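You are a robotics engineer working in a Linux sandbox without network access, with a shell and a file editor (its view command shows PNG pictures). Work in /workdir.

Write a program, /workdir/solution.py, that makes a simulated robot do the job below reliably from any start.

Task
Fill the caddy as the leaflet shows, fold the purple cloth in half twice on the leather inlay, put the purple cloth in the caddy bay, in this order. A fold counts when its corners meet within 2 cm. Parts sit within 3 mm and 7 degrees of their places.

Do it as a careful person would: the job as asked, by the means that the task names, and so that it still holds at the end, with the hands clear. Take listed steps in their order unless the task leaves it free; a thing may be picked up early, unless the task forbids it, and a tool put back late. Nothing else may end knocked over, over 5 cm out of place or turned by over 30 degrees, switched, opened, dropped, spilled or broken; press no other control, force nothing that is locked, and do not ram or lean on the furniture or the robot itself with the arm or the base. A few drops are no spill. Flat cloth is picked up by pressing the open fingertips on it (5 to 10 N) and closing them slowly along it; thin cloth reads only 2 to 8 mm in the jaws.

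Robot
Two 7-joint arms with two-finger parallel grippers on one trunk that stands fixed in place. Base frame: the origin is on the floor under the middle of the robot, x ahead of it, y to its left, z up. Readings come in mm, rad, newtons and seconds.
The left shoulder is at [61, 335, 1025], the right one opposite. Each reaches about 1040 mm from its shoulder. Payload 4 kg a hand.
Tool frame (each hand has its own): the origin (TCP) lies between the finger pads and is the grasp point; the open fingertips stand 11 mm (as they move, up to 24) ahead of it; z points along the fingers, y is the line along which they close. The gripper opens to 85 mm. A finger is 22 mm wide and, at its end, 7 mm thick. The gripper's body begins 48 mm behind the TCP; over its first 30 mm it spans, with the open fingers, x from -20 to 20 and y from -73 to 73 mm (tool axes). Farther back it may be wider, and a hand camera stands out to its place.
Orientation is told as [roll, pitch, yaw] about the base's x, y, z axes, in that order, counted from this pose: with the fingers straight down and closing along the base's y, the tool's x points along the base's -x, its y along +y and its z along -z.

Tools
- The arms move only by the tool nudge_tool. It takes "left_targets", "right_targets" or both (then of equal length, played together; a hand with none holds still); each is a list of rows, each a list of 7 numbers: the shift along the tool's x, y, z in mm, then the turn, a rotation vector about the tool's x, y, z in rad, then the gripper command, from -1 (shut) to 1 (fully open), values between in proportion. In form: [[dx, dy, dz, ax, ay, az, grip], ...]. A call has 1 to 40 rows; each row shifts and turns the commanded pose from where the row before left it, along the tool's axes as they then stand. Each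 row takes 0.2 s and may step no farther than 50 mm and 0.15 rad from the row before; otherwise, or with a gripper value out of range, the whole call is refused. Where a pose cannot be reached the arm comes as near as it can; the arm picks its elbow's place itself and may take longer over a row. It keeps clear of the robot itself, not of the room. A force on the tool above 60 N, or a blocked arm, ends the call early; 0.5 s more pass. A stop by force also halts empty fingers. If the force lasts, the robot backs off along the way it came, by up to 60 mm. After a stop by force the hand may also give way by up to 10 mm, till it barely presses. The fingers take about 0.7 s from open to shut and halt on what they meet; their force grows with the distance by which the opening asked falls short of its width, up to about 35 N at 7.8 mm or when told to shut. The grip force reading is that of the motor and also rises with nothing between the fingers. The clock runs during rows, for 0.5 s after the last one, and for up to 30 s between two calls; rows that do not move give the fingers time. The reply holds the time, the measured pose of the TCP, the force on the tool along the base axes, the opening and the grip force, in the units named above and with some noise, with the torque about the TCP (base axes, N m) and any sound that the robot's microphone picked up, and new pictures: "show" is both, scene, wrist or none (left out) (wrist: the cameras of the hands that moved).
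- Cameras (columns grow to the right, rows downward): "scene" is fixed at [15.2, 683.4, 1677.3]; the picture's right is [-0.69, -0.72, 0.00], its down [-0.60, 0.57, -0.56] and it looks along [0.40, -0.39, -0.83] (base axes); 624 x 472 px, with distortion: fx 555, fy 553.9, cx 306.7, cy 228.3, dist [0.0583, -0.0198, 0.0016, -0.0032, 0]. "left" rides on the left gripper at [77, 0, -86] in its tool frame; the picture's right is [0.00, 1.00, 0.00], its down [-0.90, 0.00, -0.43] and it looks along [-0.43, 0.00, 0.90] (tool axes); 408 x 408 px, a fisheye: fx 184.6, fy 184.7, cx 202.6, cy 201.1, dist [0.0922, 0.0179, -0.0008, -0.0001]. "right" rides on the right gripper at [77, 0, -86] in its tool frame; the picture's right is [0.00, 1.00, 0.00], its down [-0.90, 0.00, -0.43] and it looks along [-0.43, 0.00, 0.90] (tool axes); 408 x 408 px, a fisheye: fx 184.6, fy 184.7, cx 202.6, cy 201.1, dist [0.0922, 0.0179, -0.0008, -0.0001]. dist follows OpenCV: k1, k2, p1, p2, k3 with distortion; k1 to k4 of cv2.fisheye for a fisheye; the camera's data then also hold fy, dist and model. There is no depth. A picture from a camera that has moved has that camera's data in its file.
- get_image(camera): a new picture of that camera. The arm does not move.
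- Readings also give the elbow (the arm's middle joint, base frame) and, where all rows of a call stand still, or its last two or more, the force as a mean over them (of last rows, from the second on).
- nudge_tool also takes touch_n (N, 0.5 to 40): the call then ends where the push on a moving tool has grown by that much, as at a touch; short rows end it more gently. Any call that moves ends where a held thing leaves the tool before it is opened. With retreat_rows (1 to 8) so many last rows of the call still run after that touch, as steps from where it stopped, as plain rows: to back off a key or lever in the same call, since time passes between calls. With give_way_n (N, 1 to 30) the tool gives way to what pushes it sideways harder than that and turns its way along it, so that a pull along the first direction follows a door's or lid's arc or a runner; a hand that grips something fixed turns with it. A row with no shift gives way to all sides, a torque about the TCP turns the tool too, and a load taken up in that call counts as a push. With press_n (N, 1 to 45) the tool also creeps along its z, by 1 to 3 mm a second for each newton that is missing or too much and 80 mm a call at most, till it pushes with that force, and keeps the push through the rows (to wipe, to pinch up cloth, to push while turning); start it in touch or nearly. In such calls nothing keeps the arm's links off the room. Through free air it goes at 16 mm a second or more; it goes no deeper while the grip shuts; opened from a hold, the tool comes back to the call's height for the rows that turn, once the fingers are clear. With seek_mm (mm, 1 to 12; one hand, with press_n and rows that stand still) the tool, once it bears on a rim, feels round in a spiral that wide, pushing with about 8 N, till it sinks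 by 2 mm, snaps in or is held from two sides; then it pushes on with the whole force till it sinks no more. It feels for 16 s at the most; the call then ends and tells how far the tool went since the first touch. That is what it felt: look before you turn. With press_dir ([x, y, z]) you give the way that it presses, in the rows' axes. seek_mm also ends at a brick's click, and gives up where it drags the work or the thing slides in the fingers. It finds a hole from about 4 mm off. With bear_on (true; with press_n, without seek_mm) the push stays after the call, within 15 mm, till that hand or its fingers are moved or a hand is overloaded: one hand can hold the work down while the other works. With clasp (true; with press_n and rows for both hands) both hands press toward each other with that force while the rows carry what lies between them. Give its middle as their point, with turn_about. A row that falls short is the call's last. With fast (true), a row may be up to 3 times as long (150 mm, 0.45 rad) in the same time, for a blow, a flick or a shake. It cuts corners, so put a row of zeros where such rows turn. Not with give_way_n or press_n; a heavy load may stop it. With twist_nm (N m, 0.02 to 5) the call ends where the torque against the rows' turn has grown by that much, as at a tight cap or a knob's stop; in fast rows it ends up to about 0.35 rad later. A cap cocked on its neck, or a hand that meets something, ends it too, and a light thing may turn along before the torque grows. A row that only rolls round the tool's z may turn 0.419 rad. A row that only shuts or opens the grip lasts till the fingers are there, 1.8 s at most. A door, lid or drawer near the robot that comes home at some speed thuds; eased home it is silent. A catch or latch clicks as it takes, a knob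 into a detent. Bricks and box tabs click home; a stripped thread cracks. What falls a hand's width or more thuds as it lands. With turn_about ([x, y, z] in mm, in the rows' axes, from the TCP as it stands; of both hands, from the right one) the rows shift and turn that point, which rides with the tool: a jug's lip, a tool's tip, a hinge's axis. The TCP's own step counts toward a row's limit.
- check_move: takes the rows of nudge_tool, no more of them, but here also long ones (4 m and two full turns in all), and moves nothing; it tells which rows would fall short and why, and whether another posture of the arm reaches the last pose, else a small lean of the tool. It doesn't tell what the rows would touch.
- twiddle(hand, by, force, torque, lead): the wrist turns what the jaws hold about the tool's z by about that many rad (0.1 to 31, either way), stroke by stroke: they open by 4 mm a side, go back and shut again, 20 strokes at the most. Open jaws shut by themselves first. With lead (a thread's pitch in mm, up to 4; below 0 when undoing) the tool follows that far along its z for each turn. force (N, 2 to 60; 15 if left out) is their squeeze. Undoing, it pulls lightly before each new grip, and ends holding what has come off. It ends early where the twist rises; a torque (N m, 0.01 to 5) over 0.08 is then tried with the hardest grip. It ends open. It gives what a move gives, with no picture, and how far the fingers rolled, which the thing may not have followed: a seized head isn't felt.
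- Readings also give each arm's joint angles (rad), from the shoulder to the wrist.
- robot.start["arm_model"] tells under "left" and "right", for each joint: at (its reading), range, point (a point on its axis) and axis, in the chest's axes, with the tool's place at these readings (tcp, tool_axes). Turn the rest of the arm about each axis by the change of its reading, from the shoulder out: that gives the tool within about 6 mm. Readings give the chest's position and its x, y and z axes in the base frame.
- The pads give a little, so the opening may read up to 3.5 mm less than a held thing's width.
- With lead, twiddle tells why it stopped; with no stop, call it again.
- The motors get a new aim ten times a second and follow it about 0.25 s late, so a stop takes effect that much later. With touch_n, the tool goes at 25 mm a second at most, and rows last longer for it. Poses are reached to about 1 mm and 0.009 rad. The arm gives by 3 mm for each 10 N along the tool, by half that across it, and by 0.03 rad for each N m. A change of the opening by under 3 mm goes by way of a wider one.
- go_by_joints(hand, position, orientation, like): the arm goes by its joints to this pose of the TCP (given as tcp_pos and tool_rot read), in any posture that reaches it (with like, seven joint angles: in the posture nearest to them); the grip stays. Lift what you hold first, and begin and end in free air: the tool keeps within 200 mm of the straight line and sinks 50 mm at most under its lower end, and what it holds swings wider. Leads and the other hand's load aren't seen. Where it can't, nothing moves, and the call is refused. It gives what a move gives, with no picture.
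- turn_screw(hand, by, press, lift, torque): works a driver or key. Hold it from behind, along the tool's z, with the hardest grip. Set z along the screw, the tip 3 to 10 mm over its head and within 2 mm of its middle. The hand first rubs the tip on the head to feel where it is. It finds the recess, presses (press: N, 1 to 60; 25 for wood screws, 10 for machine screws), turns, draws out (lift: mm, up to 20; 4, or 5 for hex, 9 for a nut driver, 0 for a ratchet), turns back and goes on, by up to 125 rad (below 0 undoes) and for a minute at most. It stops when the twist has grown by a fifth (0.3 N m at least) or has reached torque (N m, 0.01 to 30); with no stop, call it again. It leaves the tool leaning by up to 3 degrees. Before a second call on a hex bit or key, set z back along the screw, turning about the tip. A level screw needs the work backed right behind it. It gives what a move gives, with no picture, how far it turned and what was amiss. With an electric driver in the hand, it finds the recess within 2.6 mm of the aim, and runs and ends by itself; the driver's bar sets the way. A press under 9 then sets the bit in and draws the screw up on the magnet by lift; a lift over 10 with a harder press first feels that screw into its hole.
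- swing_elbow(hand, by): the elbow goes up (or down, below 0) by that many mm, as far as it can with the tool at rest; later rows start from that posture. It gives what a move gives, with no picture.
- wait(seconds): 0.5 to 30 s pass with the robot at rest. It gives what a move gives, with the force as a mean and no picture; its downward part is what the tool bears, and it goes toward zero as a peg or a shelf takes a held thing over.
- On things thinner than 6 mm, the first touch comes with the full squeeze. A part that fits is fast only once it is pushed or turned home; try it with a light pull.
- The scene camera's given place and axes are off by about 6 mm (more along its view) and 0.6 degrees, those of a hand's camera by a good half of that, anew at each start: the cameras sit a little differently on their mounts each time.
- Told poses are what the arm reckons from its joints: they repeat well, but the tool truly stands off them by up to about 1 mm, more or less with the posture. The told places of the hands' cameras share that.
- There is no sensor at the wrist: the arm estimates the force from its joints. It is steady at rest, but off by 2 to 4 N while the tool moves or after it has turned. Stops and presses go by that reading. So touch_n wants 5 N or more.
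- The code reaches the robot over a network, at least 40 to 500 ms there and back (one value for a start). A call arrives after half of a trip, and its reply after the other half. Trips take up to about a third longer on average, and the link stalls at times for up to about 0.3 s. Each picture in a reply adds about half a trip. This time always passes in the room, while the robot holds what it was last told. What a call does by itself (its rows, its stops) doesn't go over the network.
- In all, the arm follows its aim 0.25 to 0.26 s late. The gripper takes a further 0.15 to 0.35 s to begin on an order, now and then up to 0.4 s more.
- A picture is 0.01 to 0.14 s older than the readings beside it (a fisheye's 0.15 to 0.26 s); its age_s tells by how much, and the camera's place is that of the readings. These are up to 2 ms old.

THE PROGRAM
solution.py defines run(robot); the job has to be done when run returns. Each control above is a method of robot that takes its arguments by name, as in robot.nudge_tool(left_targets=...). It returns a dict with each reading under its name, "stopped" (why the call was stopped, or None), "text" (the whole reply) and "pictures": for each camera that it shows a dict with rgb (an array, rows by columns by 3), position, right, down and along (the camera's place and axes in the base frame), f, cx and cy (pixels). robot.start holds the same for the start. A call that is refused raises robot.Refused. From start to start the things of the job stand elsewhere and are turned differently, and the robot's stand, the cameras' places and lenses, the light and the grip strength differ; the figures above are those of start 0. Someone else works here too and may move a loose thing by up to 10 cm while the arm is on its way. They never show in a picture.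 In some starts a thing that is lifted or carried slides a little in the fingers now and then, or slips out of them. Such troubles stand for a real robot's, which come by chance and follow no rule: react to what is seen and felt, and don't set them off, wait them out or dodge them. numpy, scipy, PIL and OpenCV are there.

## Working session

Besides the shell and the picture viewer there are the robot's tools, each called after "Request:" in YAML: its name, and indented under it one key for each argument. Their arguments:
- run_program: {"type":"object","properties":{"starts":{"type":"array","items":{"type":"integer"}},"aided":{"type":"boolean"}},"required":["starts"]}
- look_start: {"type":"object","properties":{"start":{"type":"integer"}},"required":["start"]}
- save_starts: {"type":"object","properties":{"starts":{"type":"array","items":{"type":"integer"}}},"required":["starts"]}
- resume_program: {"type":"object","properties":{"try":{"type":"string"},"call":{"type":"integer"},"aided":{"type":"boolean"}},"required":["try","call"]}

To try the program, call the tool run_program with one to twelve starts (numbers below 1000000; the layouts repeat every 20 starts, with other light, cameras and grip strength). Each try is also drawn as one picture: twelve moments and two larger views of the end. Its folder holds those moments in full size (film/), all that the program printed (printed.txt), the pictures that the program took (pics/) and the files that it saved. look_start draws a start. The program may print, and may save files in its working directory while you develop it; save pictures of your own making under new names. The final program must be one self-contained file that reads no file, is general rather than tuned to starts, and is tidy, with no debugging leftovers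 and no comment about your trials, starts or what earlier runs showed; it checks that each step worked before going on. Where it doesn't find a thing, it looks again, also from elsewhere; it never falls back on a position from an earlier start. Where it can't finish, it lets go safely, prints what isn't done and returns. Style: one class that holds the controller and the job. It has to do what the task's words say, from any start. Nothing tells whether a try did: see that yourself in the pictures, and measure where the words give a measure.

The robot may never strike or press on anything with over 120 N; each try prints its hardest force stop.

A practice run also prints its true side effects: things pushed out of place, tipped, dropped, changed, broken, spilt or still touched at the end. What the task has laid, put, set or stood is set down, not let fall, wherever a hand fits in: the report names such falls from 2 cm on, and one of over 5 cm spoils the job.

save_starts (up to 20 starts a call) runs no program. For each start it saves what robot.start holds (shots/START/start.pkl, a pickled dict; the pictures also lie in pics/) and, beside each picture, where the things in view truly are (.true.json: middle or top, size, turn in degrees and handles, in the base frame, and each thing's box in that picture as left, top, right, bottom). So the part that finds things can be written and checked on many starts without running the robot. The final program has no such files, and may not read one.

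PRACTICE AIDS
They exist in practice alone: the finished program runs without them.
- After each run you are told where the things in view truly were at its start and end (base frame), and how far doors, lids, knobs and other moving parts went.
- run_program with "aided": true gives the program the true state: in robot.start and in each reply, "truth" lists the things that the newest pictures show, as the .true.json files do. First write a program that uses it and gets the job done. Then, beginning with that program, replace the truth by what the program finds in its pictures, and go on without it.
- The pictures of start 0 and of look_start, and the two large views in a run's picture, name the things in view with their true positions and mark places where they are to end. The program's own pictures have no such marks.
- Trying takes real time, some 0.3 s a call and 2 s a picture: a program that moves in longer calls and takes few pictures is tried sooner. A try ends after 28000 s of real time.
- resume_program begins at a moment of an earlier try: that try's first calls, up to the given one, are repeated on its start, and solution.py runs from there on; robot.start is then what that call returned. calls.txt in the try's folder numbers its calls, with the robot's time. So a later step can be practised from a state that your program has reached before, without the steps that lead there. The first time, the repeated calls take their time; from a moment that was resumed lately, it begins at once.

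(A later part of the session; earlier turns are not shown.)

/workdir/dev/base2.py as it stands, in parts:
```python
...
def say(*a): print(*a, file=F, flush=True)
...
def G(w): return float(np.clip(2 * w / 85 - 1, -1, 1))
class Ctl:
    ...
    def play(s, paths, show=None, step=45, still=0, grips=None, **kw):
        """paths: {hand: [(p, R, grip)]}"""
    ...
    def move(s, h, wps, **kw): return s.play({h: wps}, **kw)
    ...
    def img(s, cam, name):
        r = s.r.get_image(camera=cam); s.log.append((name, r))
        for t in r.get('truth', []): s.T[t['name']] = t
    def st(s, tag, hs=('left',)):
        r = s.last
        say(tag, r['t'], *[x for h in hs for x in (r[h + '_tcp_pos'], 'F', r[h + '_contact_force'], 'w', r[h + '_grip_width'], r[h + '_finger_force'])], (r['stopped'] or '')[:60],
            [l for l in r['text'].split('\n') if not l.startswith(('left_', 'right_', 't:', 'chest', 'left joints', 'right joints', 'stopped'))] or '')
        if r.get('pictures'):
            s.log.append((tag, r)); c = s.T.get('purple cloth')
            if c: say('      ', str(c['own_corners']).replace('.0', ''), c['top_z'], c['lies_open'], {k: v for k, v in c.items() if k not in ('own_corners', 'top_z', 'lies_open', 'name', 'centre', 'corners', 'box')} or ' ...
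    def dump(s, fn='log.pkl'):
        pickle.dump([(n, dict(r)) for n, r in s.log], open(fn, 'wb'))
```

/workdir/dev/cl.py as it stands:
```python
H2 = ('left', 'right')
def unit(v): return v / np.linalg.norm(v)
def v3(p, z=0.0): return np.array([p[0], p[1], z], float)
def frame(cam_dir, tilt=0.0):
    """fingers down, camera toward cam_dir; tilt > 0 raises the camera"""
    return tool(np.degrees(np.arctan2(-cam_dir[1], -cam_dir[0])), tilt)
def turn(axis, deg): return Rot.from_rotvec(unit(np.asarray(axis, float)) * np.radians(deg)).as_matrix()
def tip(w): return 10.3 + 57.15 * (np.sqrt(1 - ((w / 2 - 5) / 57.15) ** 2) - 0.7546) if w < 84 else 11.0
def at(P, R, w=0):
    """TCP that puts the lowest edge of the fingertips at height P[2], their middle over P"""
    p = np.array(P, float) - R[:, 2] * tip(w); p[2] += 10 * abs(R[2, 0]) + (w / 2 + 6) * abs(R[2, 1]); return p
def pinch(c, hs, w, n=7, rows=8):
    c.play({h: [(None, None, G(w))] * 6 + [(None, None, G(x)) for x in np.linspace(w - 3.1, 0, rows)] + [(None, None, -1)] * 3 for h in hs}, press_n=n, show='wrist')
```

```bash
cd /workdir; cat dev/e8.py dev/e10.py dev/sheet.py dev/show.py
```

```text
def run(robot):
    c = Ctl(robot)
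    C = np.array([[379, 362], [370, 113], [622, 102], [630, 351]], float)
    u = unit(C[0] + C[1] - C[2] - C[3]); e = unit(C[3] - C[2]); out = {'left': e, 'right': -e}; m = C.mean(0)
    W = 44; IN_E = 10
    R = {'left': frame(e, 0), 'right': frame(-e, 0)}
    P = {h: m + out[h] * (125 - IN_E) for h in H2}
    c.play({'left': [([550, 400, 900], R['left'])], 'right': [([500, -100, 950], R['right'])]})
    c.play({h: [(at(v3(P[h], 800), R[h], W), R[h], G(W)), (at(v3(P[h], 743), R[h], W), R[h])] for h in H2}, still=3); c.st('over', H2)
    pinch(c, H2, W, n=9, rows=12); c.st('pinch', H2)
    def go(tag, pts, step=15):
        c.play({h: [(at(v3(P[h] - u * s + e * (30 if s else 0), 741 + z), R[h]), R[h]) for s, z in pts] for h in H2}, step=step, show='wrist'); c.st(tag, H2)
    go('l2', [(0, 100), (-40, 125), (-110, 122), (-110, 122), (-100, 115)])
    go('d1', [(-50, 92), (-10, 65)]); go('d2', [(25, 32), (50, 12), (60, 5)])
    c.play({h: [(None, None, G(30))] for h in H2}, still=3, show='wrist'); c.st('open', H2)
    go('sweep', [(65, 10), (100, 12)], 8)
    c.play({h: [(c.cmd[h][0] + [0, 0, 50], None)] for h in H2}, step=15, show='wrist'); c.st('back', H2)
    c.play({'left': [([500, 330, 900], None), ([440, 260, 900], tool(-179, 10), 1)], 'right': [([480, 50, 900], None), ([380, -150, 950], tool(90))]}, show='both'); c.st('end', H2)
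    c.dump()
def run(robot):
    c = Ctl(robot); W = 44
    C = np.array(c.T['purple cloth']['own_corners'])[:, :2]
    e = unit(C[0] + C[3] - C[1] - C[2]); u = np.array([e[1], -e[0]]); m = (C[0] + C[1]) / 2
    LEAN = 12
    R = {'left': frame(u, -LEAN), 'right': frame(-u, -LEAN)}
    P = {'right': m + u * 17, 'left': m + u * 112}
    c.move('left', [(at(v3(P['left'] + u * 30, 860), R['left']), R['left'], G(W))])
    c.move('right', [([380, -100, 950], tool(200), G(W)), ([330, 50, 900], tool(300)), (at(v3(P['right'] - u * 30, 860), R['right']), R['right'])]); c.st('pre', H2)
    c.play({h: [(at(v3(P[h], 790), R[h], W), R[h], G(W)), (at(v3(P[h], 746), R[h], W), R[h])] for h in H2}, still=3, show='both'); c.st('over', H2)
    pinch(c, H2, W, n=9, rows=12); c.st('pinch', H2)
    def go(tag, pts, step=15):
        c.play({h: [(at(v3(P[h] + e * s - u * (30 if s else 0), 741 + z), R[h]), R[h]) for s, z in pts] for h in H2}, step=step, show='both'); c.st(tag, H2)
    go('l1', [(0, 50)])
    go('l2', [(0, 100), (-40, 125), (-130, 122), (-130, 122), (-120, 115)])
    go('d1', [(-70, 92), (-30, 65)]); go('d2', [(5, 32), (30, 13), (40, 7)])
    c.play({h: [(None, None, G(30))] for h in H2}, still=3, show='wrist'); c.st('open', H2)
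    c.play({h: [(c.cmd[h][0] + [0, 0, 60], None)] for h in H2}, step=15, show='wrist'); c.st('back', H2)
    c.move('right', [([330, 100, 900], None), ([380, -150, 950], tool(270))])
    c.move('left', [([450, 260, 860], tool(-179, 10), 1)], show='both'); c.st('end', H2)
    c.dump()
import sys, pickle, cv2, numpy as np
def sheet(ims, fn, cols=3, scale=1.0, names=None):
    out=[]
    for i,im in enumerate(ims):
        im=np.ascontiguousarray(im)
        if scale!=1: im=cv2.resize(im,None,fx=scale,fy=scale,interpolation=cv2.INTER_CUBIC if scale>1 else cv2.INTER_AREA)
        else: im=im.copy()
        if names: cv2.putText(im,str(names[i]),(4,16),0,0.55,(255,255,0),2)
        out.append(im)
    H=max(o.shape[0] for o in out); W=max(o.shape[1] for o in out)
    out=[np.pad(o,((0,H-o.shape[0]),(0,W-o.shape[1]),(0,0))) for o in out]
    while len(out)%cols: out.append(np.zeros_like(out[0]))
    cv2.imwrite(fn,np.vstack([np.hstack(out[i:i+cols]) for i in range(0,len(out),cols)])[...,::-1])
if __name__=='__main__':
    L=pickle.load(open(sys.argv[1],'rb'))
    cols=int(sys.argv[2]); sc=float(sys.argv[3]); pats=sys.argv[4:]
    ims=[];names=[]
    for n,r in L:
        if pats and not any(p in n for p in pats): continue
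        for c,p in r['pictures'].items(): ims.append(p['rgb']); names.append(n)
    sheet(ims,'/workdir/v/a.png',cols,sc,names)
import sys, glob, pickle; sys.path.insert(0,'/workdir/dev')
from sheet import *
d=sorted(glob.glob('/workdir/runs/*'))[-1]
L=pickle.load(open(d+'/log.pkl','rb')); cols=int(sys.argv[1]); sc=float(sys.argv[2]); ims=[]; names=[]
for p in sys.argv[3:]:
    n,_,cam=p.partition(':')
    for k,r in L:
        if k==n:
            for c,pic in r['pictures'].items():
                if (cam and c[0] in cam) or (not cam and c!='scene'):
                    im=pic['rgb']
                    im=im[20:300,44:364] if c!='scene' else cv2.resize(im,(370,280),interpolation=cv2.INTER_AREA)[:,25:345]
                    ims.append((255*(im/255.)**0.8).astype(np.uint8)); names.append(k+' '+c[0])
sheet(ims,'/workdir/v/a.png',cols,sc,names)
```

View /workdir/start0/pics/000_scene.png

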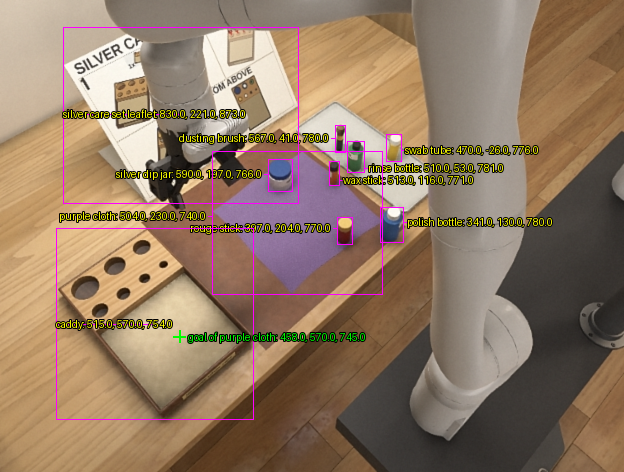

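```bash
cd /workdir; cat runs/012_start0/notes.txt; ls runs/012_start0 runs/012_start0/film; python3 -c "
import json
d=json.load(open('shots/0/pics/000_scene.true.json')) if 0 else None
"; ls shots/0 shots/0/pics; cat shots/0/pics/*scene.true.json | head -c 5000
```

```text
pre 209.3 [598.1, 259.5, 885.9] F [-1.3, 1.2, 0.0] w 44.9 0.2 [434.5, 266.0, 883.5] F [0.6, -2.0, -0.3] w 43.9 0.1  
over 211.3 [567.8, 260.1, 769.6] F [-1.2, 0.4, 0.4] w 44.9 0.0 [465.8, 263.8, 767.4] F [1.4, -1.4, -0.3] w 43.9 0.1  
       [[456, 390, 742], [447, 140, 742], [453, 138, 741], [463, 386, 741]] 754.0 0.54 
pinch 222.6 [567.6, 259.1, 766.4] F [-1.2, 1.0, 9.4] w 1.9 12.4 [469.2, 265.3, 767.4] F [1.8, -1.4, 10.1] w 3.1 35.2  
       [[462, 375, 742], [450, 161, 742], [455, 159, 741], [469, 370, 741]] 761.0 0.45 
l1 224.4 [565.0, 260.9, 810.8] F [-4.6, 0.8, -0.3] w 1.9 12.1 [463.5, 262.5, 807.6] F [5.0, -0.6, -0.1] w 3.1 34.5  
       [[450, 356, 742], [454, 176, 742], [459, 176, 741], [458, 354, 741]] 802.0 0.38 
l2 229.0 [532.5, 141.3, 881.8] F [-5.9, 0.6, 0.2] w 1.9 11.9 [429.9, 145.4, 882.4] F [6.2, -1.6, 0.0] w 3.1 34.9  
       [[414, 158, 750], [420, 134, 752], [431, 141, 748], [422, 154, 748]] 873.0 0.08 
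d1 231.9 [536.6, 231.9, 831.4] F [-6.2, 1.6, 0.3] w 1.9 12.3 [433.9, 235.6, 832.3] F [5.7, -2.9, -0.8] w 3.1 34.9  
       [[413, 183, 741], [420, 160, 742], [429, 162, 741], [424, 173, 742]] 823.0 0.2 
d2 234.7 [539.6, 300.8, 774.1] F [-5.6, 0.9, 1.1] w 2.4 13.2 [437.1, 305.5, 776.9] F [6.3, -2.8, 2.5] w 3.1 34.8  
       [[412, 212, 741], [422, 199, 743], [429, 200, 742], [423, 204, 742]] 767.0 0.25 
open 238.0 [539.0, 300.6, 774.9] F [0.2, 1.5, 0.3] w 30.4 0.1 [437.7, 305.7, 778.4] F [1.6, -1.4, -0.9] w 30.0 0.1  
       [[409, 216, 741], [415, 200, 743], [422, 201, 742], [419, 207, 742]] 768.0 0.27 
back 239.9 [542.0, 301.3, 834.4] F [-1.0, 1.2, -0.1] w 30.4 0.0 [434.4, 306.0, 833.0] F [0.6, -0.2, -1.0] w 30.0 0.0  
       [[409, 216, 741], [415, 200, 743], [422, 201, 742], [420, 207, 742]] 766.0 0.27 
end 246.6 [451.8, 259.7, 860.3] F [-1.7, 2.2, -0.4] w 85.2 0.2 [379.8, -150.0, 949.9] F [-2.5, -2.1, 2.8] w 30.0 0.0  
       [[409, 216, 741], [415, 200, 743], [422, 201, 742], [420, 207, 742]] 766.0 0.27 
runs/012_start0:
calls.txt
film
film.png
log.pkl
notes.txt
pics
printed.txt
solution.py

runs/012_start0/film:
00_195s.png
01_199s.png
02_211s.png
03_211s.png
04_223s.png
05_224s.png
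06_229s.png
07_232s.png
08_235s.png
09_235s.png
10_247s.png
11_247s.png
shots/0:
pics
start.pkl

shots/0/pics:
000_left.json
000_left.png
000_left.true.json
000_right.json
000_right.png
000_right.true.json
000_scene.json
000_scene.png
000_scene.true.json
{"time_s": 0.0, "things": [{"name": "silver dip jar", "centre": [590.0, 197.0, 766.0], "size": [48.0, 48.0, 50.0], "yaw": -43.0, "tilt": 0, "foot_top_z": [740.0, 791.0], "box": [268, 159, 292, 191]}, {"name": "polish bottle", "centre": [341.0, 130.0, 780.0], "size": [38.0, 38.0, 80.0], "yaw": 1.0, "tilt": 0, "foot_top_z": [740.0, 820.0], "box": [380, 207, 403, 242]}, {"name": "rinse bottle", "centre": [510.0, 53.0, 781.0], "size": [32.0, 32.0, 74.0], "yaw": 138.0, "tilt": 0, "foot_top_z": [744.0, 818.0], "box": [347, 141, 364, 172]}, {"name": "rouge stick", "centre": [397.0, 204.0, 770.0], "size": [27.0, 27.0, 58.0], "yaw": 56.0, "tilt": 1, "foot_top_z": [741.0, 799.0], "box": [337, 217, 352, 244]}, {"name": "swab tube", "centre": [470.0, -26.0, 776.0], "size": [23.0, 23.0, 64.0], "yaw": 62.0, "tilt": 0, "foot_top_z": [744.0, 808.0], "box": [386, 134, 401, 161]}, {"name": "wax stick", "centre": [513.0, 116.0, 771.0], "size": [19.0, 19.0, 60.0], "yaw": 102.0, "tilt": 0, "foot_top_z": [741.0, 801.0], "box": [329, 161, 339, 185]}, {"name": "dusting brush", "centre": [567.0, 41.0, 780.0], "size": [19.0, 19.0, 73.0], "yaw": 160.0, "tilt": 0, "foot_top_z": [744.0, 817.0], "box": [335, 125, 345, 152]}, {"name": "purple cloth", "centre": [504.0, 230.0, 740.0], "corners": [[370.0, 113.0, 741.0], [622.0, 102.0, 741.0], [630.0, 351.0, 742.0], [379.0, 363.0, 741.0]], "top_z": 742.0, "own_corners": [[379.0, 363.0, 741.0], [370.0, 113.0, 741.0], [622.0, 102.0, 741.0], [630.0, 351.0, 742.0]], "lies_open": 1.0, "box": [212, 151, 382, 294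]}, {"name": "leather inlay", "top": [520.0, 280.0, 740.0], "size": [370.0, 370.0], "yaw": -90.0}, {"name": "caddy bay", "top": [458.0, 570.0, 745.0], "size": [182.0, 187.0], "yaw": -90.0}, {"name": "caddy", "centre": [515.0, 570.0, 754.0], "size": [194.0, 312.0, 28.0], "yaw": -90.0, "tilt": 0, "foot_top_z": [740.0, 768.0], "box": [56, 228, 253, 419]}, {"name": "silver care set leaflet", "centre": [830.0, 221.0, 873.0], "size": [420.0, 193.0, 265.0], "yaw": -91.0, "tilt": 0, "foot_top_z": [740.0, 1005.0], "box": [63, 27, 298, 203]}]}
```

```bash
cd /workdir; cat > dev/e11.py <<'EOF'
def run(robot):
    c = Ctl(robot); W = 50
    c.img('left', 'start')
    P = np.array([476, 262.]); B = np.array([458, 570.])
    R = frame([1, -0.01], 0)
    c.move('left', [(at(v3(P, 800), R, W), R, G(W)), (at(v3(P, 750), R, W), R)], still=3, show='both'); c.st('over')
    pinch(c, ['left'], W, n=9, rows=12); c.st('pinch')
    c.move('left', [(at(v3(P, 780), R), R)], step=15, show='both'); c.st('l1')
    c.move('left', [(at(v3(P, 880), R), R)], step=15, show='both'); c.st('l2')
    c.move('left', [(at(v3(B, 880), R), R)], step=25, show='both', still=3); c.st('l3')
    c.move('left', [(at(v3(B, 790), R), R)], step=15, show='both'); c.st('d1')
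    c.move('left', [(at(v3(B, 752), R), R)], step=10, show='both'); c.st('d2')
    c.play({'left': [(None, None, -1)] * 3 + [(None, None, G(x)) for x in np.linspace(6, W, 10)] + [(None, None, G(W))] * 2}, press_n=5, show='both'); c.st('open')
    c.move('left', [(c.cmd['left'][0] + [0, 0, 100], None)], step=20, show='both'); c.st('end')
    c.dump()
EOF
cat dev/base2.py dev/cl.py dev/e11.py > solution.py; tail -3 runs/012_start0/calls.txt
```

```text
106 239.9 s nudge_tool
107 244.6 s nudge_tool
108 246.6 s nudge_tool
```

Request:
resume_program:
  try: "012_start0"
  call: 108
  aided: true

```text
start 0: the program ran to its end; ended at 281 s after 10 calls; force stops 0; side effects: none; picture: runs/013_start0/film.png
truly, at the start (base frame, mm): silver dip jar middle [590.0, 197.0, 766.0], turned -43.0 degrees; polish bottle middle [341.0, 130.0, 780.0], turned 1.0 degrees; rinse bottle middle [510.0, 53.0, 781.0], turned 138.0 degrees; rouge stick middle [397.0, 204.0, 770.0], turned 56.0 degrees; swab tube middle [470.0, -26.0, 776.0], turned 62.0 degrees; wax stick middle [513.0, 116.0, 771.0], turned 102.0 degrees; dusting brush middle [567.0, 41.0, 780.0], turned 160.0 degrees; purple cloth middle [504.0, 230.0, 740.0], its own corners [[379.0, 363.0, 741.0], [370.0, 113.0, 741.0], [622.0, 102.0, 741.0], [630.0, 351.0, 742.0]], 100% lying open; leather inlay top [520.0, 280.0, 740.0], turned -90.0 degrees; caddy bay top [458.0, 570.0, 745.0], turned -90.0 degrees; caddy middle [515.0, 570.0, 754.0], turned -90.0 degrees; silver care set leaflet middle [830.0, 221.0, 873.0], turned -91.0 degrees
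truly, at the end (base frame, mm): silver dip jar middle [640.0, 630.0, 770.0], turned -28.0 degrees; polish bottle middle [641.0, 567.0, 785.0], turned 20.0 degrees; rinse bottle middle [641.0, 509.0, 782.0], turned 158.0 degrees; rouge stick middle [581.0, 635.0, 774.0], turned 79.0 degrees; swab tube middle [581.0, 588.0, 777.0], turned 82.0 degrees; wax stick middle [582.0, 543.0, 775.0], turned 124.0 degrees; dusting brush middle [580.0, 501.0, 781.0], turned 179.0 degrees; purple cloth middle [465.0, 571.0, 754.0], its own corners [[429.0, 520.0, 746.0], [406.0, 502.0, 747.0], [414.0, 505.0, 746.0], [417.0, 525.0, 746.0]], 24% lying open; leather inlay top [520.0, 280.0, 740.0], turned -90.0 degrees; caddy bay top [458.0, 570.0, 745.0], turned -90.0 degrees; caddy middle [515.0, 570.0, 754.0], turned -90.0 degrees; grey goods tray middle [515.0, 6.0, 745.0], turned -90.0 degrees
```

```bash
cd /workdir; cat runs/013_start0/notes.txt; python3 dev/show.py 4 1 start:l over:l pinch:l l1:l l2:ls l3:s d1:s d2:ls open:l end:l
```

```text
over 249.6 [476.6, 262.8, 770.3] F [-0.7, 1.5, 0.4] w 50.4 0.0  
       [[409, 216, 741], [415, 200, 743], [422, 201, 742], [420, 207, 742]] 764.0 0.27 
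pinch 260.1 [477.8, 261.9, 766.5] F [-0.6, 1.1, 8.5] w 5.2 6.1  
       [[411, 219, 741], [430, 210, 751], [425, 209, 742], [420, 219, 743]] 772.0 0.22 
l1 261.7 [474.6, 262.9, 799.8] F [-1.6, 1.7, -0.7] w 4.8 4.5  
       [[411, 214, 741], [417, 228, 750], [422, 221, 742], [418, 237, 743]] 800.0 0.19 
l2 264.2 [476.8, 261.7, 903.9] F [-1.1, 2.2, 0.1] w 4.8 4.4  
       [[457, 229, 749], [420, 234, 846], [425, 235, 833], [424, 238, 843]] 901.0 0.14 
l3 268.5 [458.8, 570.3, 903.3] F [-0.8, 1.6, -0.1] w 4.8 5.0  
       [[435, 542, 746], [402, 543, 845], [407, 543, 833], [407, 546, 843]] 900.0 0.14 
d1 270.8 [457.6, 570.1, 813.1] F [-0.8, 1.5, -0.1] w 4.8 5.0  
       [[429, 520, 746], [403, 543, 754], [412, 536, 746], [407, 545, 753]] 814.0 0.18 
d2 272.7 [458.2, 569.6, 777.9] F [-2.0, 1.2, 6.1] w 5.2 5.3  
       [[428, 520, 746], [402, 524, 759], [413, 515, 753], [416, 526, 746]] 786.0 0.22 
open 278.6 [458.6, 570.5, 768.5] F [-0.5, 2.0, 4.2] w 49.9 0.0  
       [[428, 520, 746], [405, 504, 747], [414, 505, 746], [417, 525, 746]] 780.0 0.24 
end 280.7 [458.6, 569.9, 866.7] F [-0.5, 1.7, 0.1] w 49.9 0.1  
       [[429, 520, 746], [406, 502, 747], [414, 505, 746], [417, 525, 746]] 784.0 0.24 
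```

View /workdir/v/a.png

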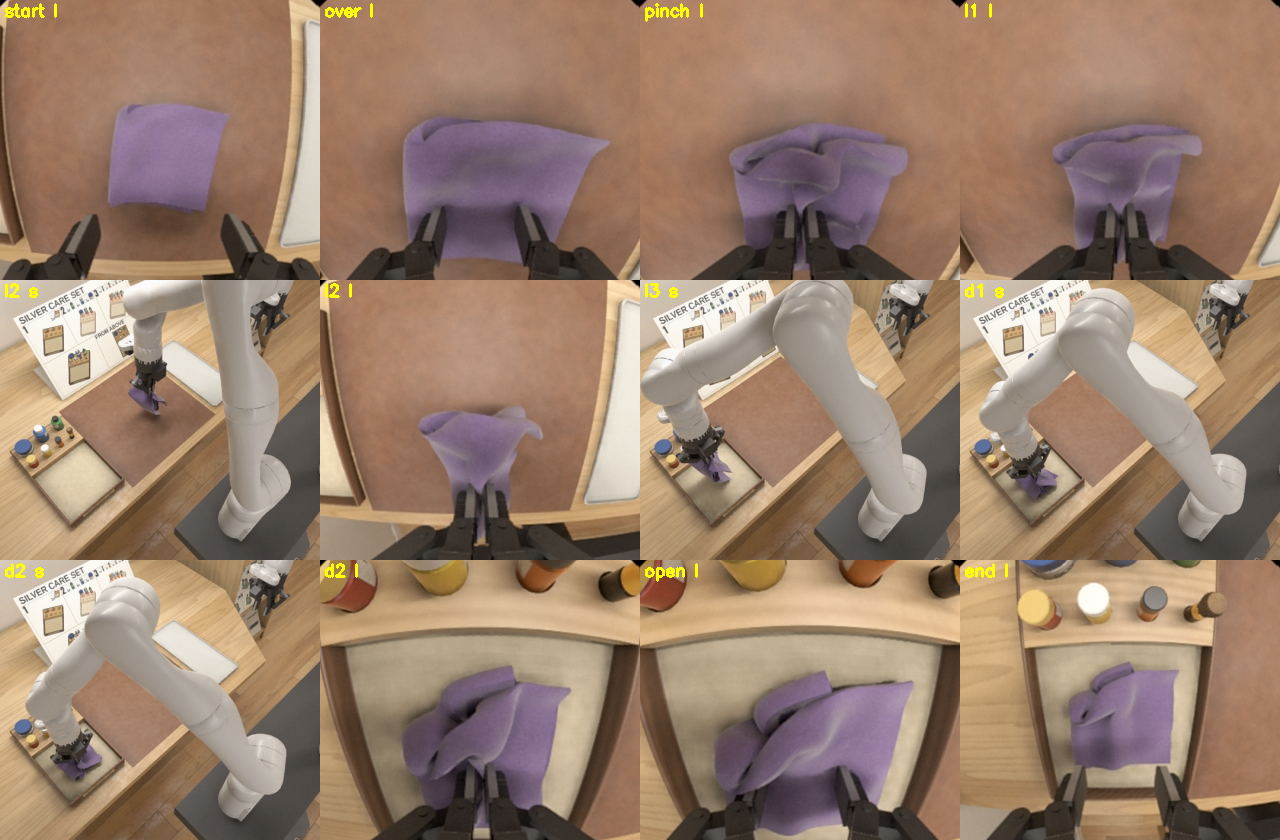

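```bash
cd /workdir; cat > dev/e12.py <<'EOF'
def run(robot):
    c = Ctl(robot); W = 50
    P = np.array([430, 245.]); B = np.array([458, 570.]); Q = B + P - [476, 265]
    R = frame([1, -0.01], 0)
    c.move('left', [(at(v3(P, 800), R, W), R, G(W)), (at(v3(P, 750), R, W), R)], still=3, show='both'); c.st('over')
    pinch(c, ['left'], W, n=9, rows=12); c.st('pinch')
    c.move('left', [(at(v3(P, 790), R), R)], step=15, show='both'); c.st('l1')
    c.move('left', [(at(v3(P, 900), R), R)], step=15, show='both'); c.st('l2')
    c.move('left', [(at(v3(Q + [80, 0], 900), R), R)], step=25, show='both', still=3); c.st('l3')
    c.move('left', [(at(v3(Q + [80, 0], 860), R), R), (at(v3(Q + [60, 0], 820), R), R)], step=15, show='both'); c.st('d1')
    c.move('left', [(at(v3(Q + [30, 0], 780), R), R), (at(v3(Q, 753), R), R)], step=10, show='both'); c.st('d2')
    c.play({'left': [(None, None, -1)] * 3 + [(None, None, G(x)) for x in np.linspace(6, W, 10)] + [(None, None, G(W))] * 2}, press_n=5, show='both'); c.st('open')
    c.move('left', [(c.cmd['left'][0] + [0, 0, 100], None)], step=20, show='both'); c.st('end')
    c.dump()
EOF
cat dev/base2.py dev/cl.py dev/e12.py > solution.py
```

```text
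(no output)
```

Request:
resume_program:
  try: "012_start0"
  call: 108
  aided: true

```text
start 0: the program ran to its end; ended at 286 s after 9 calls; force stops 0; side effects: none; picture: runs/014_start0/film.png
truly, at the start (base frame, mm): silver dip jar middle [590.0, 197.0, 766.0], turned -43.0 degrees; polish bottle middle [341.0, 130.0, 780.0], turned 1.0 degrees; rinse bottle middle [510.0, 53.0, 781.0], turned 138.0 degrees; rouge stick middle [397.0, 204.0, 770.0], turned 56.0 degrees; swab tube middle [470.0, -26.0, 776.0], turned 62.0 degrees; wax stick middle [513.0, 116.0, 771.0], turned 102.0 degrees; dusting brush middle [567.0, 41.0, 780.0], turned 160.0 degrees; purple cloth middle [504.0, 230.0, 740.0], its own corners [[379.0, 363.0, 741.0], [370.0, 113.0, 741.0], [622.0, 102.0, 741.0], [630.0, 351.0, 742.0]], 100% lying open; leather inlay top [520.0, 280.0, 740.0], turned -90.0 degrees; caddy bay top [458.0, 570.0, 745.0], turned -90.0 degrees; caddy middle [515.0, 570.0, 754.0], turned -90.0 degrees; silver care set leaflet middle [830.0, 221.0, 873.0], turned -91.0 degrees
truly, at the end (base frame, mm): silver dip jar middle [640.0, 630.0, 770.0], turned -28.0 degrees; polish bottle middle [641.0, 567.0, 785.0], turned 20.0 degrees; rinse bottle middle [641.0, 509.0, 782.0], turned 158.0 degrees; rouge stick middle [581.0, 635.0, 774.0], turned 79.0 degrees; swab tube middle [581.0, 588.0, 777.0], turned 82.0 degrees; wax stick middle [582.0, 543.0, 775.0], turned 124.0 degrees; dusting brush middle [580.0, 501.0, 781.0], turned 179.0 degrees; purple cloth middle [474.0, 543.0, 754.0], its own corners [[432.0, 489.0, 746.0], [399.0, 497.0, 755.0], [413.0, 507.0, 746.0], [452.0, 479.0, 745.0]], 28% lying open; leather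 inlay top [520.0, 280.0, 740.0], turned -90.0 degrees; caddy bay top [458.0, 570.0, 745.0], turned -90.0 degrees; caddy middle [515.0, 570.0, 754.0], turned -90.0 degrees; grey goods tray middle [515.0, 6.0, 745.0], turned -90.0 degrees
```

```bash
cd /workdir; cat $(ls -d runs/*|tail -1)/notes.txt; python3 dev/show.py 4 1 over:l pinch:l l1:l l2:ls l3:s d1:ls d2:l open:l end:ls
```

```text
over 249.1 [430.8, 245.8, 770.5] F [-1.4, 0.8, 0.1] w 50.4 0.0  
       [[409, 216, 741], [415, 200, 743], [422, 201, 742], [420, 207, 742]] 766.0 0.27 
pinch 259.6 [431.5, 244.8, 767.1] F [-2.5, 0.6, 9.3] w 3.6 4.6  
       [[411, 220, 740], [417, 220, 748], [425, 217, 750], [423, 213, 744]] 773.0 0.23 
l1 261.8 [429.2, 245.4, 810.3] F [-1.3, 1.4, 0.1] w 2.4 34.7  
       [[409, 216, 741], [418, 222, 766], [418, 232, 761], [421, 210, 743]] 809.0 0.24 
l2 264.5 [430.0, 245.2, 921.3] F [-0.1, 1.5, 0.0] w 2.4 35.2  
       [[406, 219, 741], [419, 224, 875], [421, 225, 874], [421, 206, 741]] 920.0 0.14 
l3 268.8 [490.9, 550.4, 921.4] F [-1.8, 1.5, 0.3] w 2.4 35.2  
       [[451, 512, 746], [480, 535, 871], [481, 536, 871], [456, 486, 754]] 921.0 0.18 
d1 271.1 [470.0, 550.3, 841.0] F [-1.0, 1.9, -0.3] w 2.4 35.2  
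       [[444, 506, 746], [459, 536, 790], [460, 537, 790], [454, 481, 748]] 841.0 0.22 
d2 274.1 [410.0, 549.8, 775.2] F [-0.3, 1.4, 0.3] w 2.4 34.1  
       [[431, 489, 746], [400, 519, 746], [421, 536, 745], [451, 479, 746]] 784.0 0.27 
open 283.4 [410.0, 550.3, 767.9] F [-1.0, 2.8, 4.5] w 50.4 0.8  
       [[432, 489, 746], [400, 495, 747], [421, 512, 745], [452, 479, 745]] 778.0 0.28 
end 285.4 [410.2, 549.4, 866.0] F [-0.9, 2.1, -0.2] w 49.9 0.0  
       [[432, 489, 746], [399, 497, 755], [413, 507, 746], [452, 479, 745]] 779.0 0.28 
```

View /workdir/v/a.png

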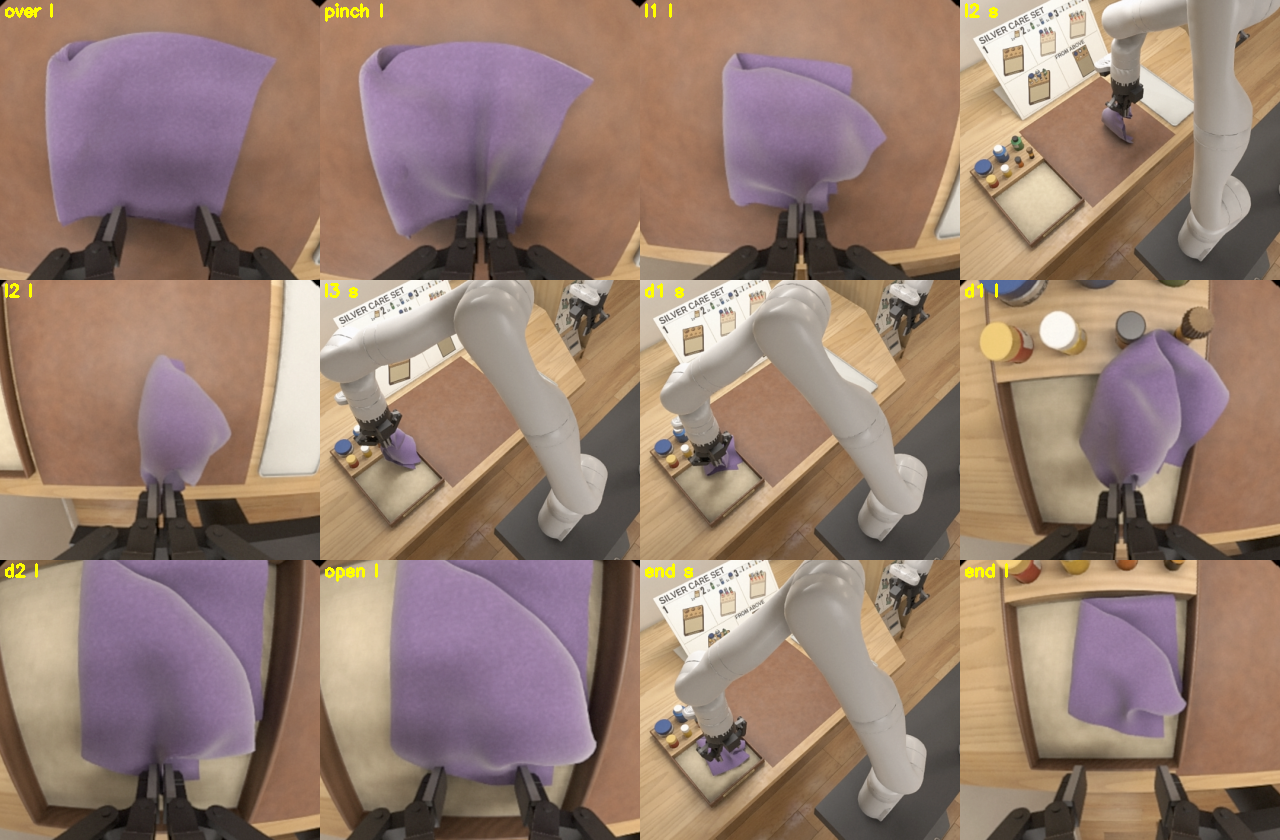

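```bash
cd /workdir; cat > dev/e13.py <<'EOF'
def run(robot):
    c = Ctl(robot); W = 56
    K = np.array([419, 205.]); d = unit(np.array([1, 0.95])); B = np.array([458, 570.])
    A = K + d * 42          # inner face of the anchoring finger
    R0_ = frame([d[1], -d[0]], 0)
    R = turn([d[1], -d[0], 0], 4) @ R0_
    say('y', R[:, 1], 'z', R[:, 2] * 100)
    P = A - d * W / 2
    c.move('left', [(at(v3(P, 800), R, W), R, G(W)), (at(v3(P, 745), R, W), R)], still=3, show='both'); c.st('over')
    p0 = c.cmd['left'][0]
    ws = np.linspace(W - 3.1, 3, 14)
    c.play({'left': [(None, None, G(W))] * 8 + [(None, None, G(ws[0])), (None, None, G(ws[1]))] + [(p0 + v3(d) * (W - ws[max(i - 2, 0)]) / 2, None, G(w)) for i, w in enumerate(ws) if i > 1] + [(p0 + v3(d) * (W - ws[-2]) / 2, None, -1), (p0 + v3(d) * (W - ws[-1]) / 2, None, -1), (None, None, -1)]}, press_n=9, show='both'); c.st('pinch')
    P = A
    c.move('left', [(at(v3(P, 790), R), R)], step=15, show='both'); c.st('l1')
    c.move('left', [(at(v3(P + d * 40, 930), R), R)], step=15, show='both'); c.st('l2')
    Q = B - d * 50
    c.move('left', [(at(v3(Q + d * 110, 930), R), R)], step=25, show='both', still=3); c.st('l3')
    c.move('left', [(at(v3(Q + d * 110, 885), R), R), (at(v3(Q + d * 75, 840), R), R)], step=15, show='both'); c.st('d1')
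    c.move('left', [(at(v3(Q + d * 30, 785), R), R), (at(v3(Q, 755), R), R)], step=10, show='both'); c.st('d2')
    c.move('left', [(None, None, G(40))], still=4, show='both'); c.st('open')
    c.move('left', [(c.cmd['left'][0] + [0, 0, 100], None)], step=20, show='both'); c.st('end')
    c.dump()
EOF
cat dev/base2.py dev/cl.py dev/e13.py > solution.py
```

```text
(no output)
```

Request:
resume_program:
  try: "012_start0"
  call: 108
  aided: true

```text
start 0: the program ran to its end; ended at 278 s after 9 calls; force stops 0; side effects: none; picture: runs/015_start0/film.png
truly, at the start (base frame, mm): silver dip jar middle [590.0, 197.0, 766.0], turned -43.0 degrees; polish bottle middle [341.0, 130.0, 780.0], turned 1.0 degrees; rinse bottle middle [510.0, 53.0, 781.0], turned 138.0 degrees; rouge stick middle [397.0, 204.0, 770.0], turned 56.0 degrees; swab tube middle [470.0, -26.0, 776.0], turned 62.0 degrees; wax stick middle [513.0, 116.0, 771.0], turned 102.0 degrees; dusting brush middle [567.0, 41.0, 780.0], turned 160.0 degrees; purple cloth middle [504.0, 230.0, 740.0], its own corners [[379.0, 363.0, 741.0], [370.0, 113.0, 741.0], [622.0, 102.0, 741.0], [630.0, 351.0, 742.0]], 100% lying open; leather inlay top [520.0, 280.0, 740.0], turned -90.0 degrees; caddy bay top [458.0, 570.0, 745.0], turned -90.0 degrees; caddy middle [515.0, 570.0, 754.0], turned -90.0 degrees; silver care set leaflet middle [830.0, 221.0, 873.0], turned -91.0 degrees
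truly, at the end (base frame, mm): silver dip jar middle [640.0, 630.0, 770.0], turned -28.0 degrees; polish bottle middle [641.0, 567.0, 785.0], turned 20.0 degrees; rinse bottle middle [641.0, 509.0, 782.0], turned 158.0 degrees; rouge stick middle [581.0, 635.0, 774.0], turned 79.0 degrees; swab tube middle [581.0, 588.0, 777.0], turned 82.0 degrees; wax stick middle [582.0, 543.0, 775.0], turned 124.0 degrees; dusting brush middle [580.0, 501.0, 781.0], turned 179.0 degrees; purple cloth middle [458.0, 564.0, 752.0], its own corners [[380.0, 575.0, 746.0], [403.0, 525.0, 746.0], [407.0, 523.0, 747.0], [408.0, 528.0, 745.0]], 28% lying open; leather inlay top [520.0, 280.0, 740.0], turned -90.0 degrees; caddy bay top [458.0, 570.0, 745.0], turned -90.0 degrees; caddy middle [515.0, 570.0, 754.0], turned -90.0 degrees; grey goods tray middle [515.0, 6.0, 745.0], turned -90.0 degrees
```

```bash
cd /workdir; cat $(ls -d runs/*|tail -1)/notes.txt; python3 dev/show.py 4 1 over:l pinch:l l1:l l2:l d1:l d2:l open:l end:l
```

```text
y [-0.7 -0.7 -0.1] z [  5.1   4.8 -99.8]
over 249.9 [428.3, 214.4, 766.7] F [-1.2, 1.8, 0.1] w 56.4 0.0  
       [[409, 216, 741], [415, 200, 743], [422, 201, 742], [420, 207, 742]] 766.0 0.27 
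pinch 256.6 [447.5, 230.4, 766.4] F [-4.4, 0.7, 9.7] w 3.1 27.2  
       [[412, 221, 741], [449, 230, 745], [452, 227, 745], [448, 231, 742]] 766.0 0.26 
l1 258.5 [448.2, 235.1, 810.7] F [-1.6, 1.9, -0.7] w 3.1 26.8  
       [[406, 217, 741], [450, 234, 790], [452, 232, 790], [449, 236, 786]] 811.0 0.25 
l2 261.6 [476.4, 261.0, 955.0] F [-2.1, 1.5, -0.4] w 3.1 26.8  
       [[403, 242, 769], [478, 260, 934], [480, 258, 934], [477, 262, 931]] 955.0 0.2 
l3 266.3 [496.4, 610.4, 954.0] F [-1.5, 2.5, -0.3] w 3.1 26.9  
       [[423, 593, 768], [498, 609, 933], [501, 607, 933], [497, 611, 930]] 954.0 0.19 
d1 268.8 [471.9, 586.1, 864.5] F [-1.9, 1.5, -0.5] w 3.1 27.1  
       [[396, 578, 746], [474, 585, 843], [476, 583, 843], [473, 587, 840]] 865.0 0.23 
d2 272.4 [418.2, 534.0, 777.9] F [-0.8, 2.4, 0.0] w 3.1 26.5  
       [[380, 575, 746], [420, 533, 757], [422, 531, 757], [419, 535, 753]] 782.0 0.27 
open 275.2 [418.3, 534.1, 778.3] F [-1.5, 2.0, -0.4] w 40.0 0.2  
       [[380, 575, 746], [403, 525, 746], [407, 523, 747], [408, 528, 745]] 773.0 0.28 
end 277.3 [417.8, 534.4, 879.1] F [-1.4, 2.6, 0.1] w 40.0 0.0  
       [[380, 575, 746], [403, 525, 746], [407, 523, 747], [408, 528, 745]] 773.0 0.28 
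```

View /workdir/v/a.png

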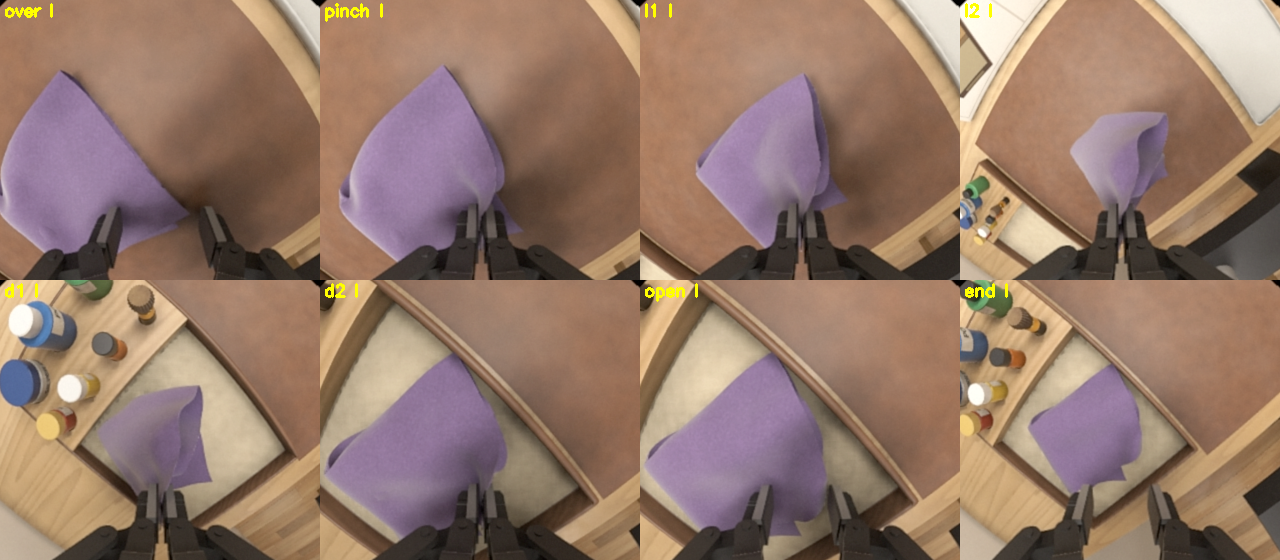

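```bash
cd /workdir; cat > dev/e14.py <<'EOF'
def run(robot):
    c = Ctl(robot)
    for k, (P, W, n, cam) in enumerate([((470, 266), 80, 9, (1, 0)), ((440, 266), 80, 9, (1, 0)), ((472, 240), 80, 9, (0.3, -1)), ((470, 266), 60, 18, (1, 0)), ((470, 266), 60, 5, (1, 0))]):
        P = np.array(P, float); R = frame(cam if k != 2 else (0, -1), 0)
        c.move('left', [(at(v3(P, 800), R, W), R, G(W)), (at(v3(P, 748), R, W), R)], still=3)
        pinch(c, ['left'], W, n=n, rows=int(W / 3.7)); c.st('pinch%d' % k)
        c.move('left', [(at(v3(P, 830), R), R)], step=15, show='wrist'); c.st('l%d' % k)
        c.move('left', [(at(v3(P, 752), R), R)], step=10)
        c.play({'left': [(None, None, -1)] * 3 + [(None, None, G(x)) for x in np.linspace(8, W, 14)] + [(None, None, G(W))] * 2}, press_n=5)
        c.move('left', [(c.cmd['left'][0] + [0, 0, 60], None)], step=20, show='wrist'); c.st('end%d' % k)
    c.dump()
EOF
cat dev/base2.py dev/cl.py dev/e14.py > solution.py
```

```text
(no output)
```

Request:
resume_program:
  try: "012_start0"
  call: 108
  aided: true

```text
start 0: the program ran to its end; ended at 363 s after 30 calls; force stops 0; side effects: none; picture: runs/016_start0/film.png
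truly, at the start (base frame, mm): silver dip jar middle [590.0, 197.0, 766.0], turned -43.0 degrees; polish bottle middle [341.0, 130.0, 780.0], turned 1.0 degrees; rinse bottle middle [510.0, 53.0, 781.0], turned 138.0 degrees; rouge stick middle [397.0, 204.0, 770.0], turned 56.0 degrees; swab tube middle [470.0, -26.0, 776.0], turned 62.0 degrees; wax stick middle [513.0, 116.0, 771.0], turned 102.0 degrees; dusting brush middle [567.0, 41.0, 780.0], turned 160.0 degrees; purple cloth middle [504.0, 230.0, 740.0], its own corners [[379.0, 363.0, 741.0], [370.0, 113.0, 741.0], [622.0, 102.0, 741.0], [630.0, 351.0, 742.0]], 100% lying open; leather inlay top [520.0, 280.0, 740.0], turned -90.0 degrees; caddy bay top [458.0, 570.0, 745.0], turned -90.0 degrees; caddy middle [515.0, 570.0, 754.0], turned -90.0 degrees; silver care set leaflet middle [830.0, 221.0, 873.0], turned -91.0 degrees
truly, at the end (base frame, mm): silver dip jar middle [640.0, 630.0, 770.0], turned -28.0 degrees; polish bottle middle [641.0, 567.0, 785.0], turned 20.0 degrees; rinse bottle middle [641.0, 509.0, 782.0], turned 158.0 degrees; rouge stick middle [581.0, 635.0, 774.0], turned 79.0 degrees; swab tube middle [581.0, 588.0, 777.0], turned 82.0 degrees; wax stick middle [582.0, 543.0, 775.0], turned 124.0 degrees; dusting brush middle [580.0, 501.0, 781.0], turned 179.0 degrees; purple cloth middle [489.0, 263.0, 749.0], its own corners [[445.0, 219.0, 741.0], [430.0, 200.0, 742.0], [440.0, 200.0, 741.0], [459.0, 206.0, 741.0]], 24% lying open; leather inlay top [520.0, 280.0, 740.0], turned -90.0 degrees; caddy bay top [458.0, 570.0, 745.0], turned -90.0 degrees; grey goods tray middle [515.0, 6.0, 745.0], turned -90.0 degrees; caddy middle [515.0, 570.0, 754.0], turned -90.0 degrees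; silver care set leaflet middle [830.0, 221.0, 873.0], turned -91.0 degrees
```

```bash
cd /workdir; cat $(ls -d runs/*|tail -1)/notes.txt; python3 dev/show.py 5 0.8 l0 l1 l2 l3 l4 end0 end1 end2 end3 end4
```

```text
pinch0 260.1 [472.3, 267.0, 766.6] F [-2.0, 2.2, 9.8] w 10.3 32.7  
       [[414, 230, 741], [432, 220, 743], [429, 219, 742], [425, 226, 742]] 773.0 0.17 
l0 262.3 [467.7, 265.8, 849.6] F [-1.9, 1.2, -1.0] w 10.0 32.0  
       [[409, 252, 788], [413, 237, 810], [415, 240, 795], [414, 249, 791]] 856.0 0.13 
end0 273.5 [470.8, 265.4, 813.0] F [-1.0, 1.8, -0.4] w 80.0 0.0  
       [[415, 221, 748], [417, 200, 750], [419, 204, 749], [422, 209, 749]] 763.0 0.27 
pinch1 282.8 [441.1, 266.3, 767.5] F [-0.2, 2.5, 8.6] w 11.2 32.4  
       [[421, 240, 742], [419, 234, 745], [419, 235, 744], [424, 240, 742]] 777.0 0.19 
l1 285.0 [438.9, 265.8, 849.7] F [-1.0, 1.0, -0.2] w 10.8 30.6  
       [[401, 263, 797], [412, 257, 798], [405, 257, 804], [408, 258, 797]] 855.0 0.13 
end1 297.5 [439.4, 265.4, 812.8] F [-1.8, 0.5, 0.9] w 80.8 0.1  
       [[418, 219, 741], [414, 202, 742], [415, 206, 742], [424, 207, 741]] 770.0 0.24 
pinch2 309.5 [472.1, 239.3, 767.2] F [-3.4, 1.1, 10.1] w 4.3 35.1  
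       [[456, 219, 740], [457, 203, 743], [456, 205, 742], [461, 208, 741]] 782.0 0.14 
l2 311.7 [471.3, 240.6, 849.8] F [-3.1, 1.0, 0.1] w 4.0 34.9  
       [[461, 221, 810], [458, 204, 816], [461, 208, 810], [464, 210, 812]] 864.0 0.13 
end2 320.5 [472.4, 240.1, 814.6] F [-2.4, 1.3, 0.0] w 80.8 0.1  
       [[460, 219, 741], [440, 200, 741], [451, 204, 741], [460, 209, 741]] 774.0 0.23 
pinch3 331.2 [473.8, 264.1, 767.1] F [0.5, 1.6, 19.1] w 12.0 31.7  
       [[462, 238, 740], [446, 217, 742], [450, 220, 741], [466, 226, 741]] 775.0 0.18 
l3 333.3 [467.6, 267.7, 844.9] F [-1.7, 1.0, -0.3] w 6.0 11.1  
       [[449, 251, 787], [445, 220, 802], [443, 223, 802], [455, 238, 788]] 853.0 0.14 
end3 341.8 [469.9, 264.3, 820.2] F [-2.2, 1.1, 0.3] w 60.4 0.1  
       [[450, 217, 741], [435, 196, 741], [442, 200, 741], [459, 204, 741]] 770.0 0.25 
pinch4 351.3 [470.8, 265.9, 768.2] F [-0.9, 1.5, 5.3] w 4.8 34.3  
       [[450, 236, 741], [452, 213, 743], [449, 218, 742], [461, 224, 741]] 781.0 0.17 
l4 353.4 [468.7, 266.6, 852.1] F [-0.3, 1.4, 0.7] w 4.3 35.3  
       [[443, 252, 798], [435, 223, 802], [438, 235, 794], [454, 239, 796]] 857.0 0.14 
end4 362.4 [468.4, 266.0, 819.8] F [-0.8, 1.8, -0.4] w 60.4 0.1  
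       [[445, 219, 741], [430, 200, 742], [440, 200, 741], [459, 206, 741]] 775.0 0.24 
```

View /workdir/v/a.png

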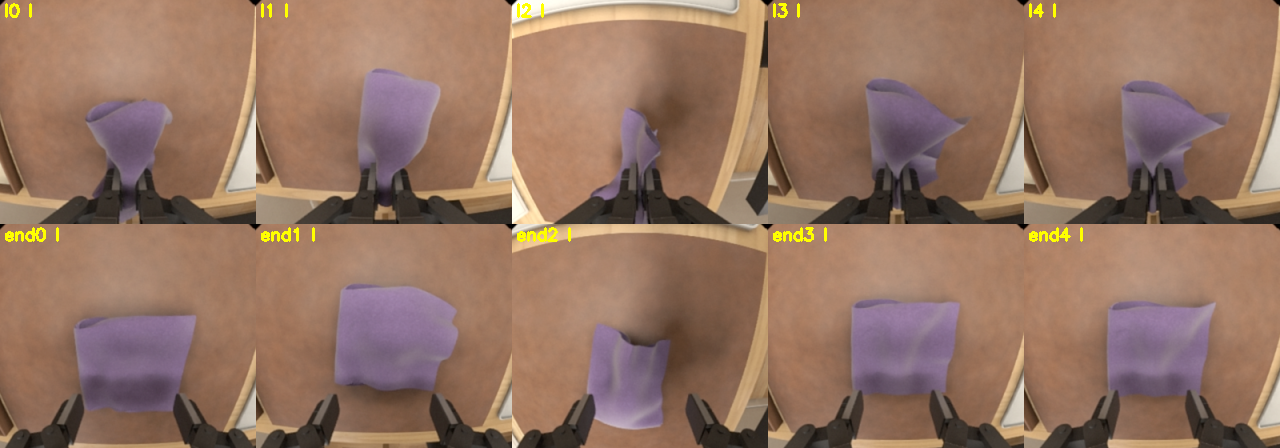

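```bash
cd /workdir; cat > dev/e15.py <<'EOF'
def run(robot):
    c = Ctl(robot); W = 80
    C = np.array(c.T['purple cloth']['own_corners'])[:, :2]
    e = unit(C[0] + C[3] - C[1] - C[2]); u = np.array([e[1], -e[0]]); m = C.mean(0)
    R = frame(u, 0); P = m + u * 50
    c.move('left', [(at(v3(P, 820), R, W), R, G(W)), (at(v3(P, 746), R, W), R)], still=3, show='wrist'); c.st('over')
    pinch(c, ['left'], W, n=9, rows=21); c.st('pinch')
    def go(tag, pts, step=15):
        wp = []
        for s, z, a in pts:
            Q = turn(v3(u), -a) @ R; wp.append((at(v3(P + e * s, 741 + z), Q), Q))
        c.move('left', wp, step=step, show='wrist'); c.st(tag)
    go('l1', [(0, 50, 0)])
    go('l2', [(0, 90, 0), (-40, 110, 0), (-90, 105, 0), (-90, 105, 0)])
    go('d1', [(-80, 95, 0), (-45, 72, 10), (-10, 45, 20)]); go('d2', [(20, 20, 30), (40, 8, 30), (50, 5, 30)])
    c.move('left', [(None, None, G(20))], still=3, show='wrist'); c.st('open')
    p, Q = c.cmd['left']
    c.move('left', [(p + v3(e) * 30 + [0, 0, 20], None), (p + v3(e) * 60 + [0, 0, 70], None)], step=10, show='wrist'); c.st('back')
    c.move('left', [(v3(P, 860), R, 1)], show='wrist'); c.st('end')
    c.dump()
EOF
cat dev/base2.py dev/cl.py dev/e15.py > solution.py
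```

```text
(no output)
```

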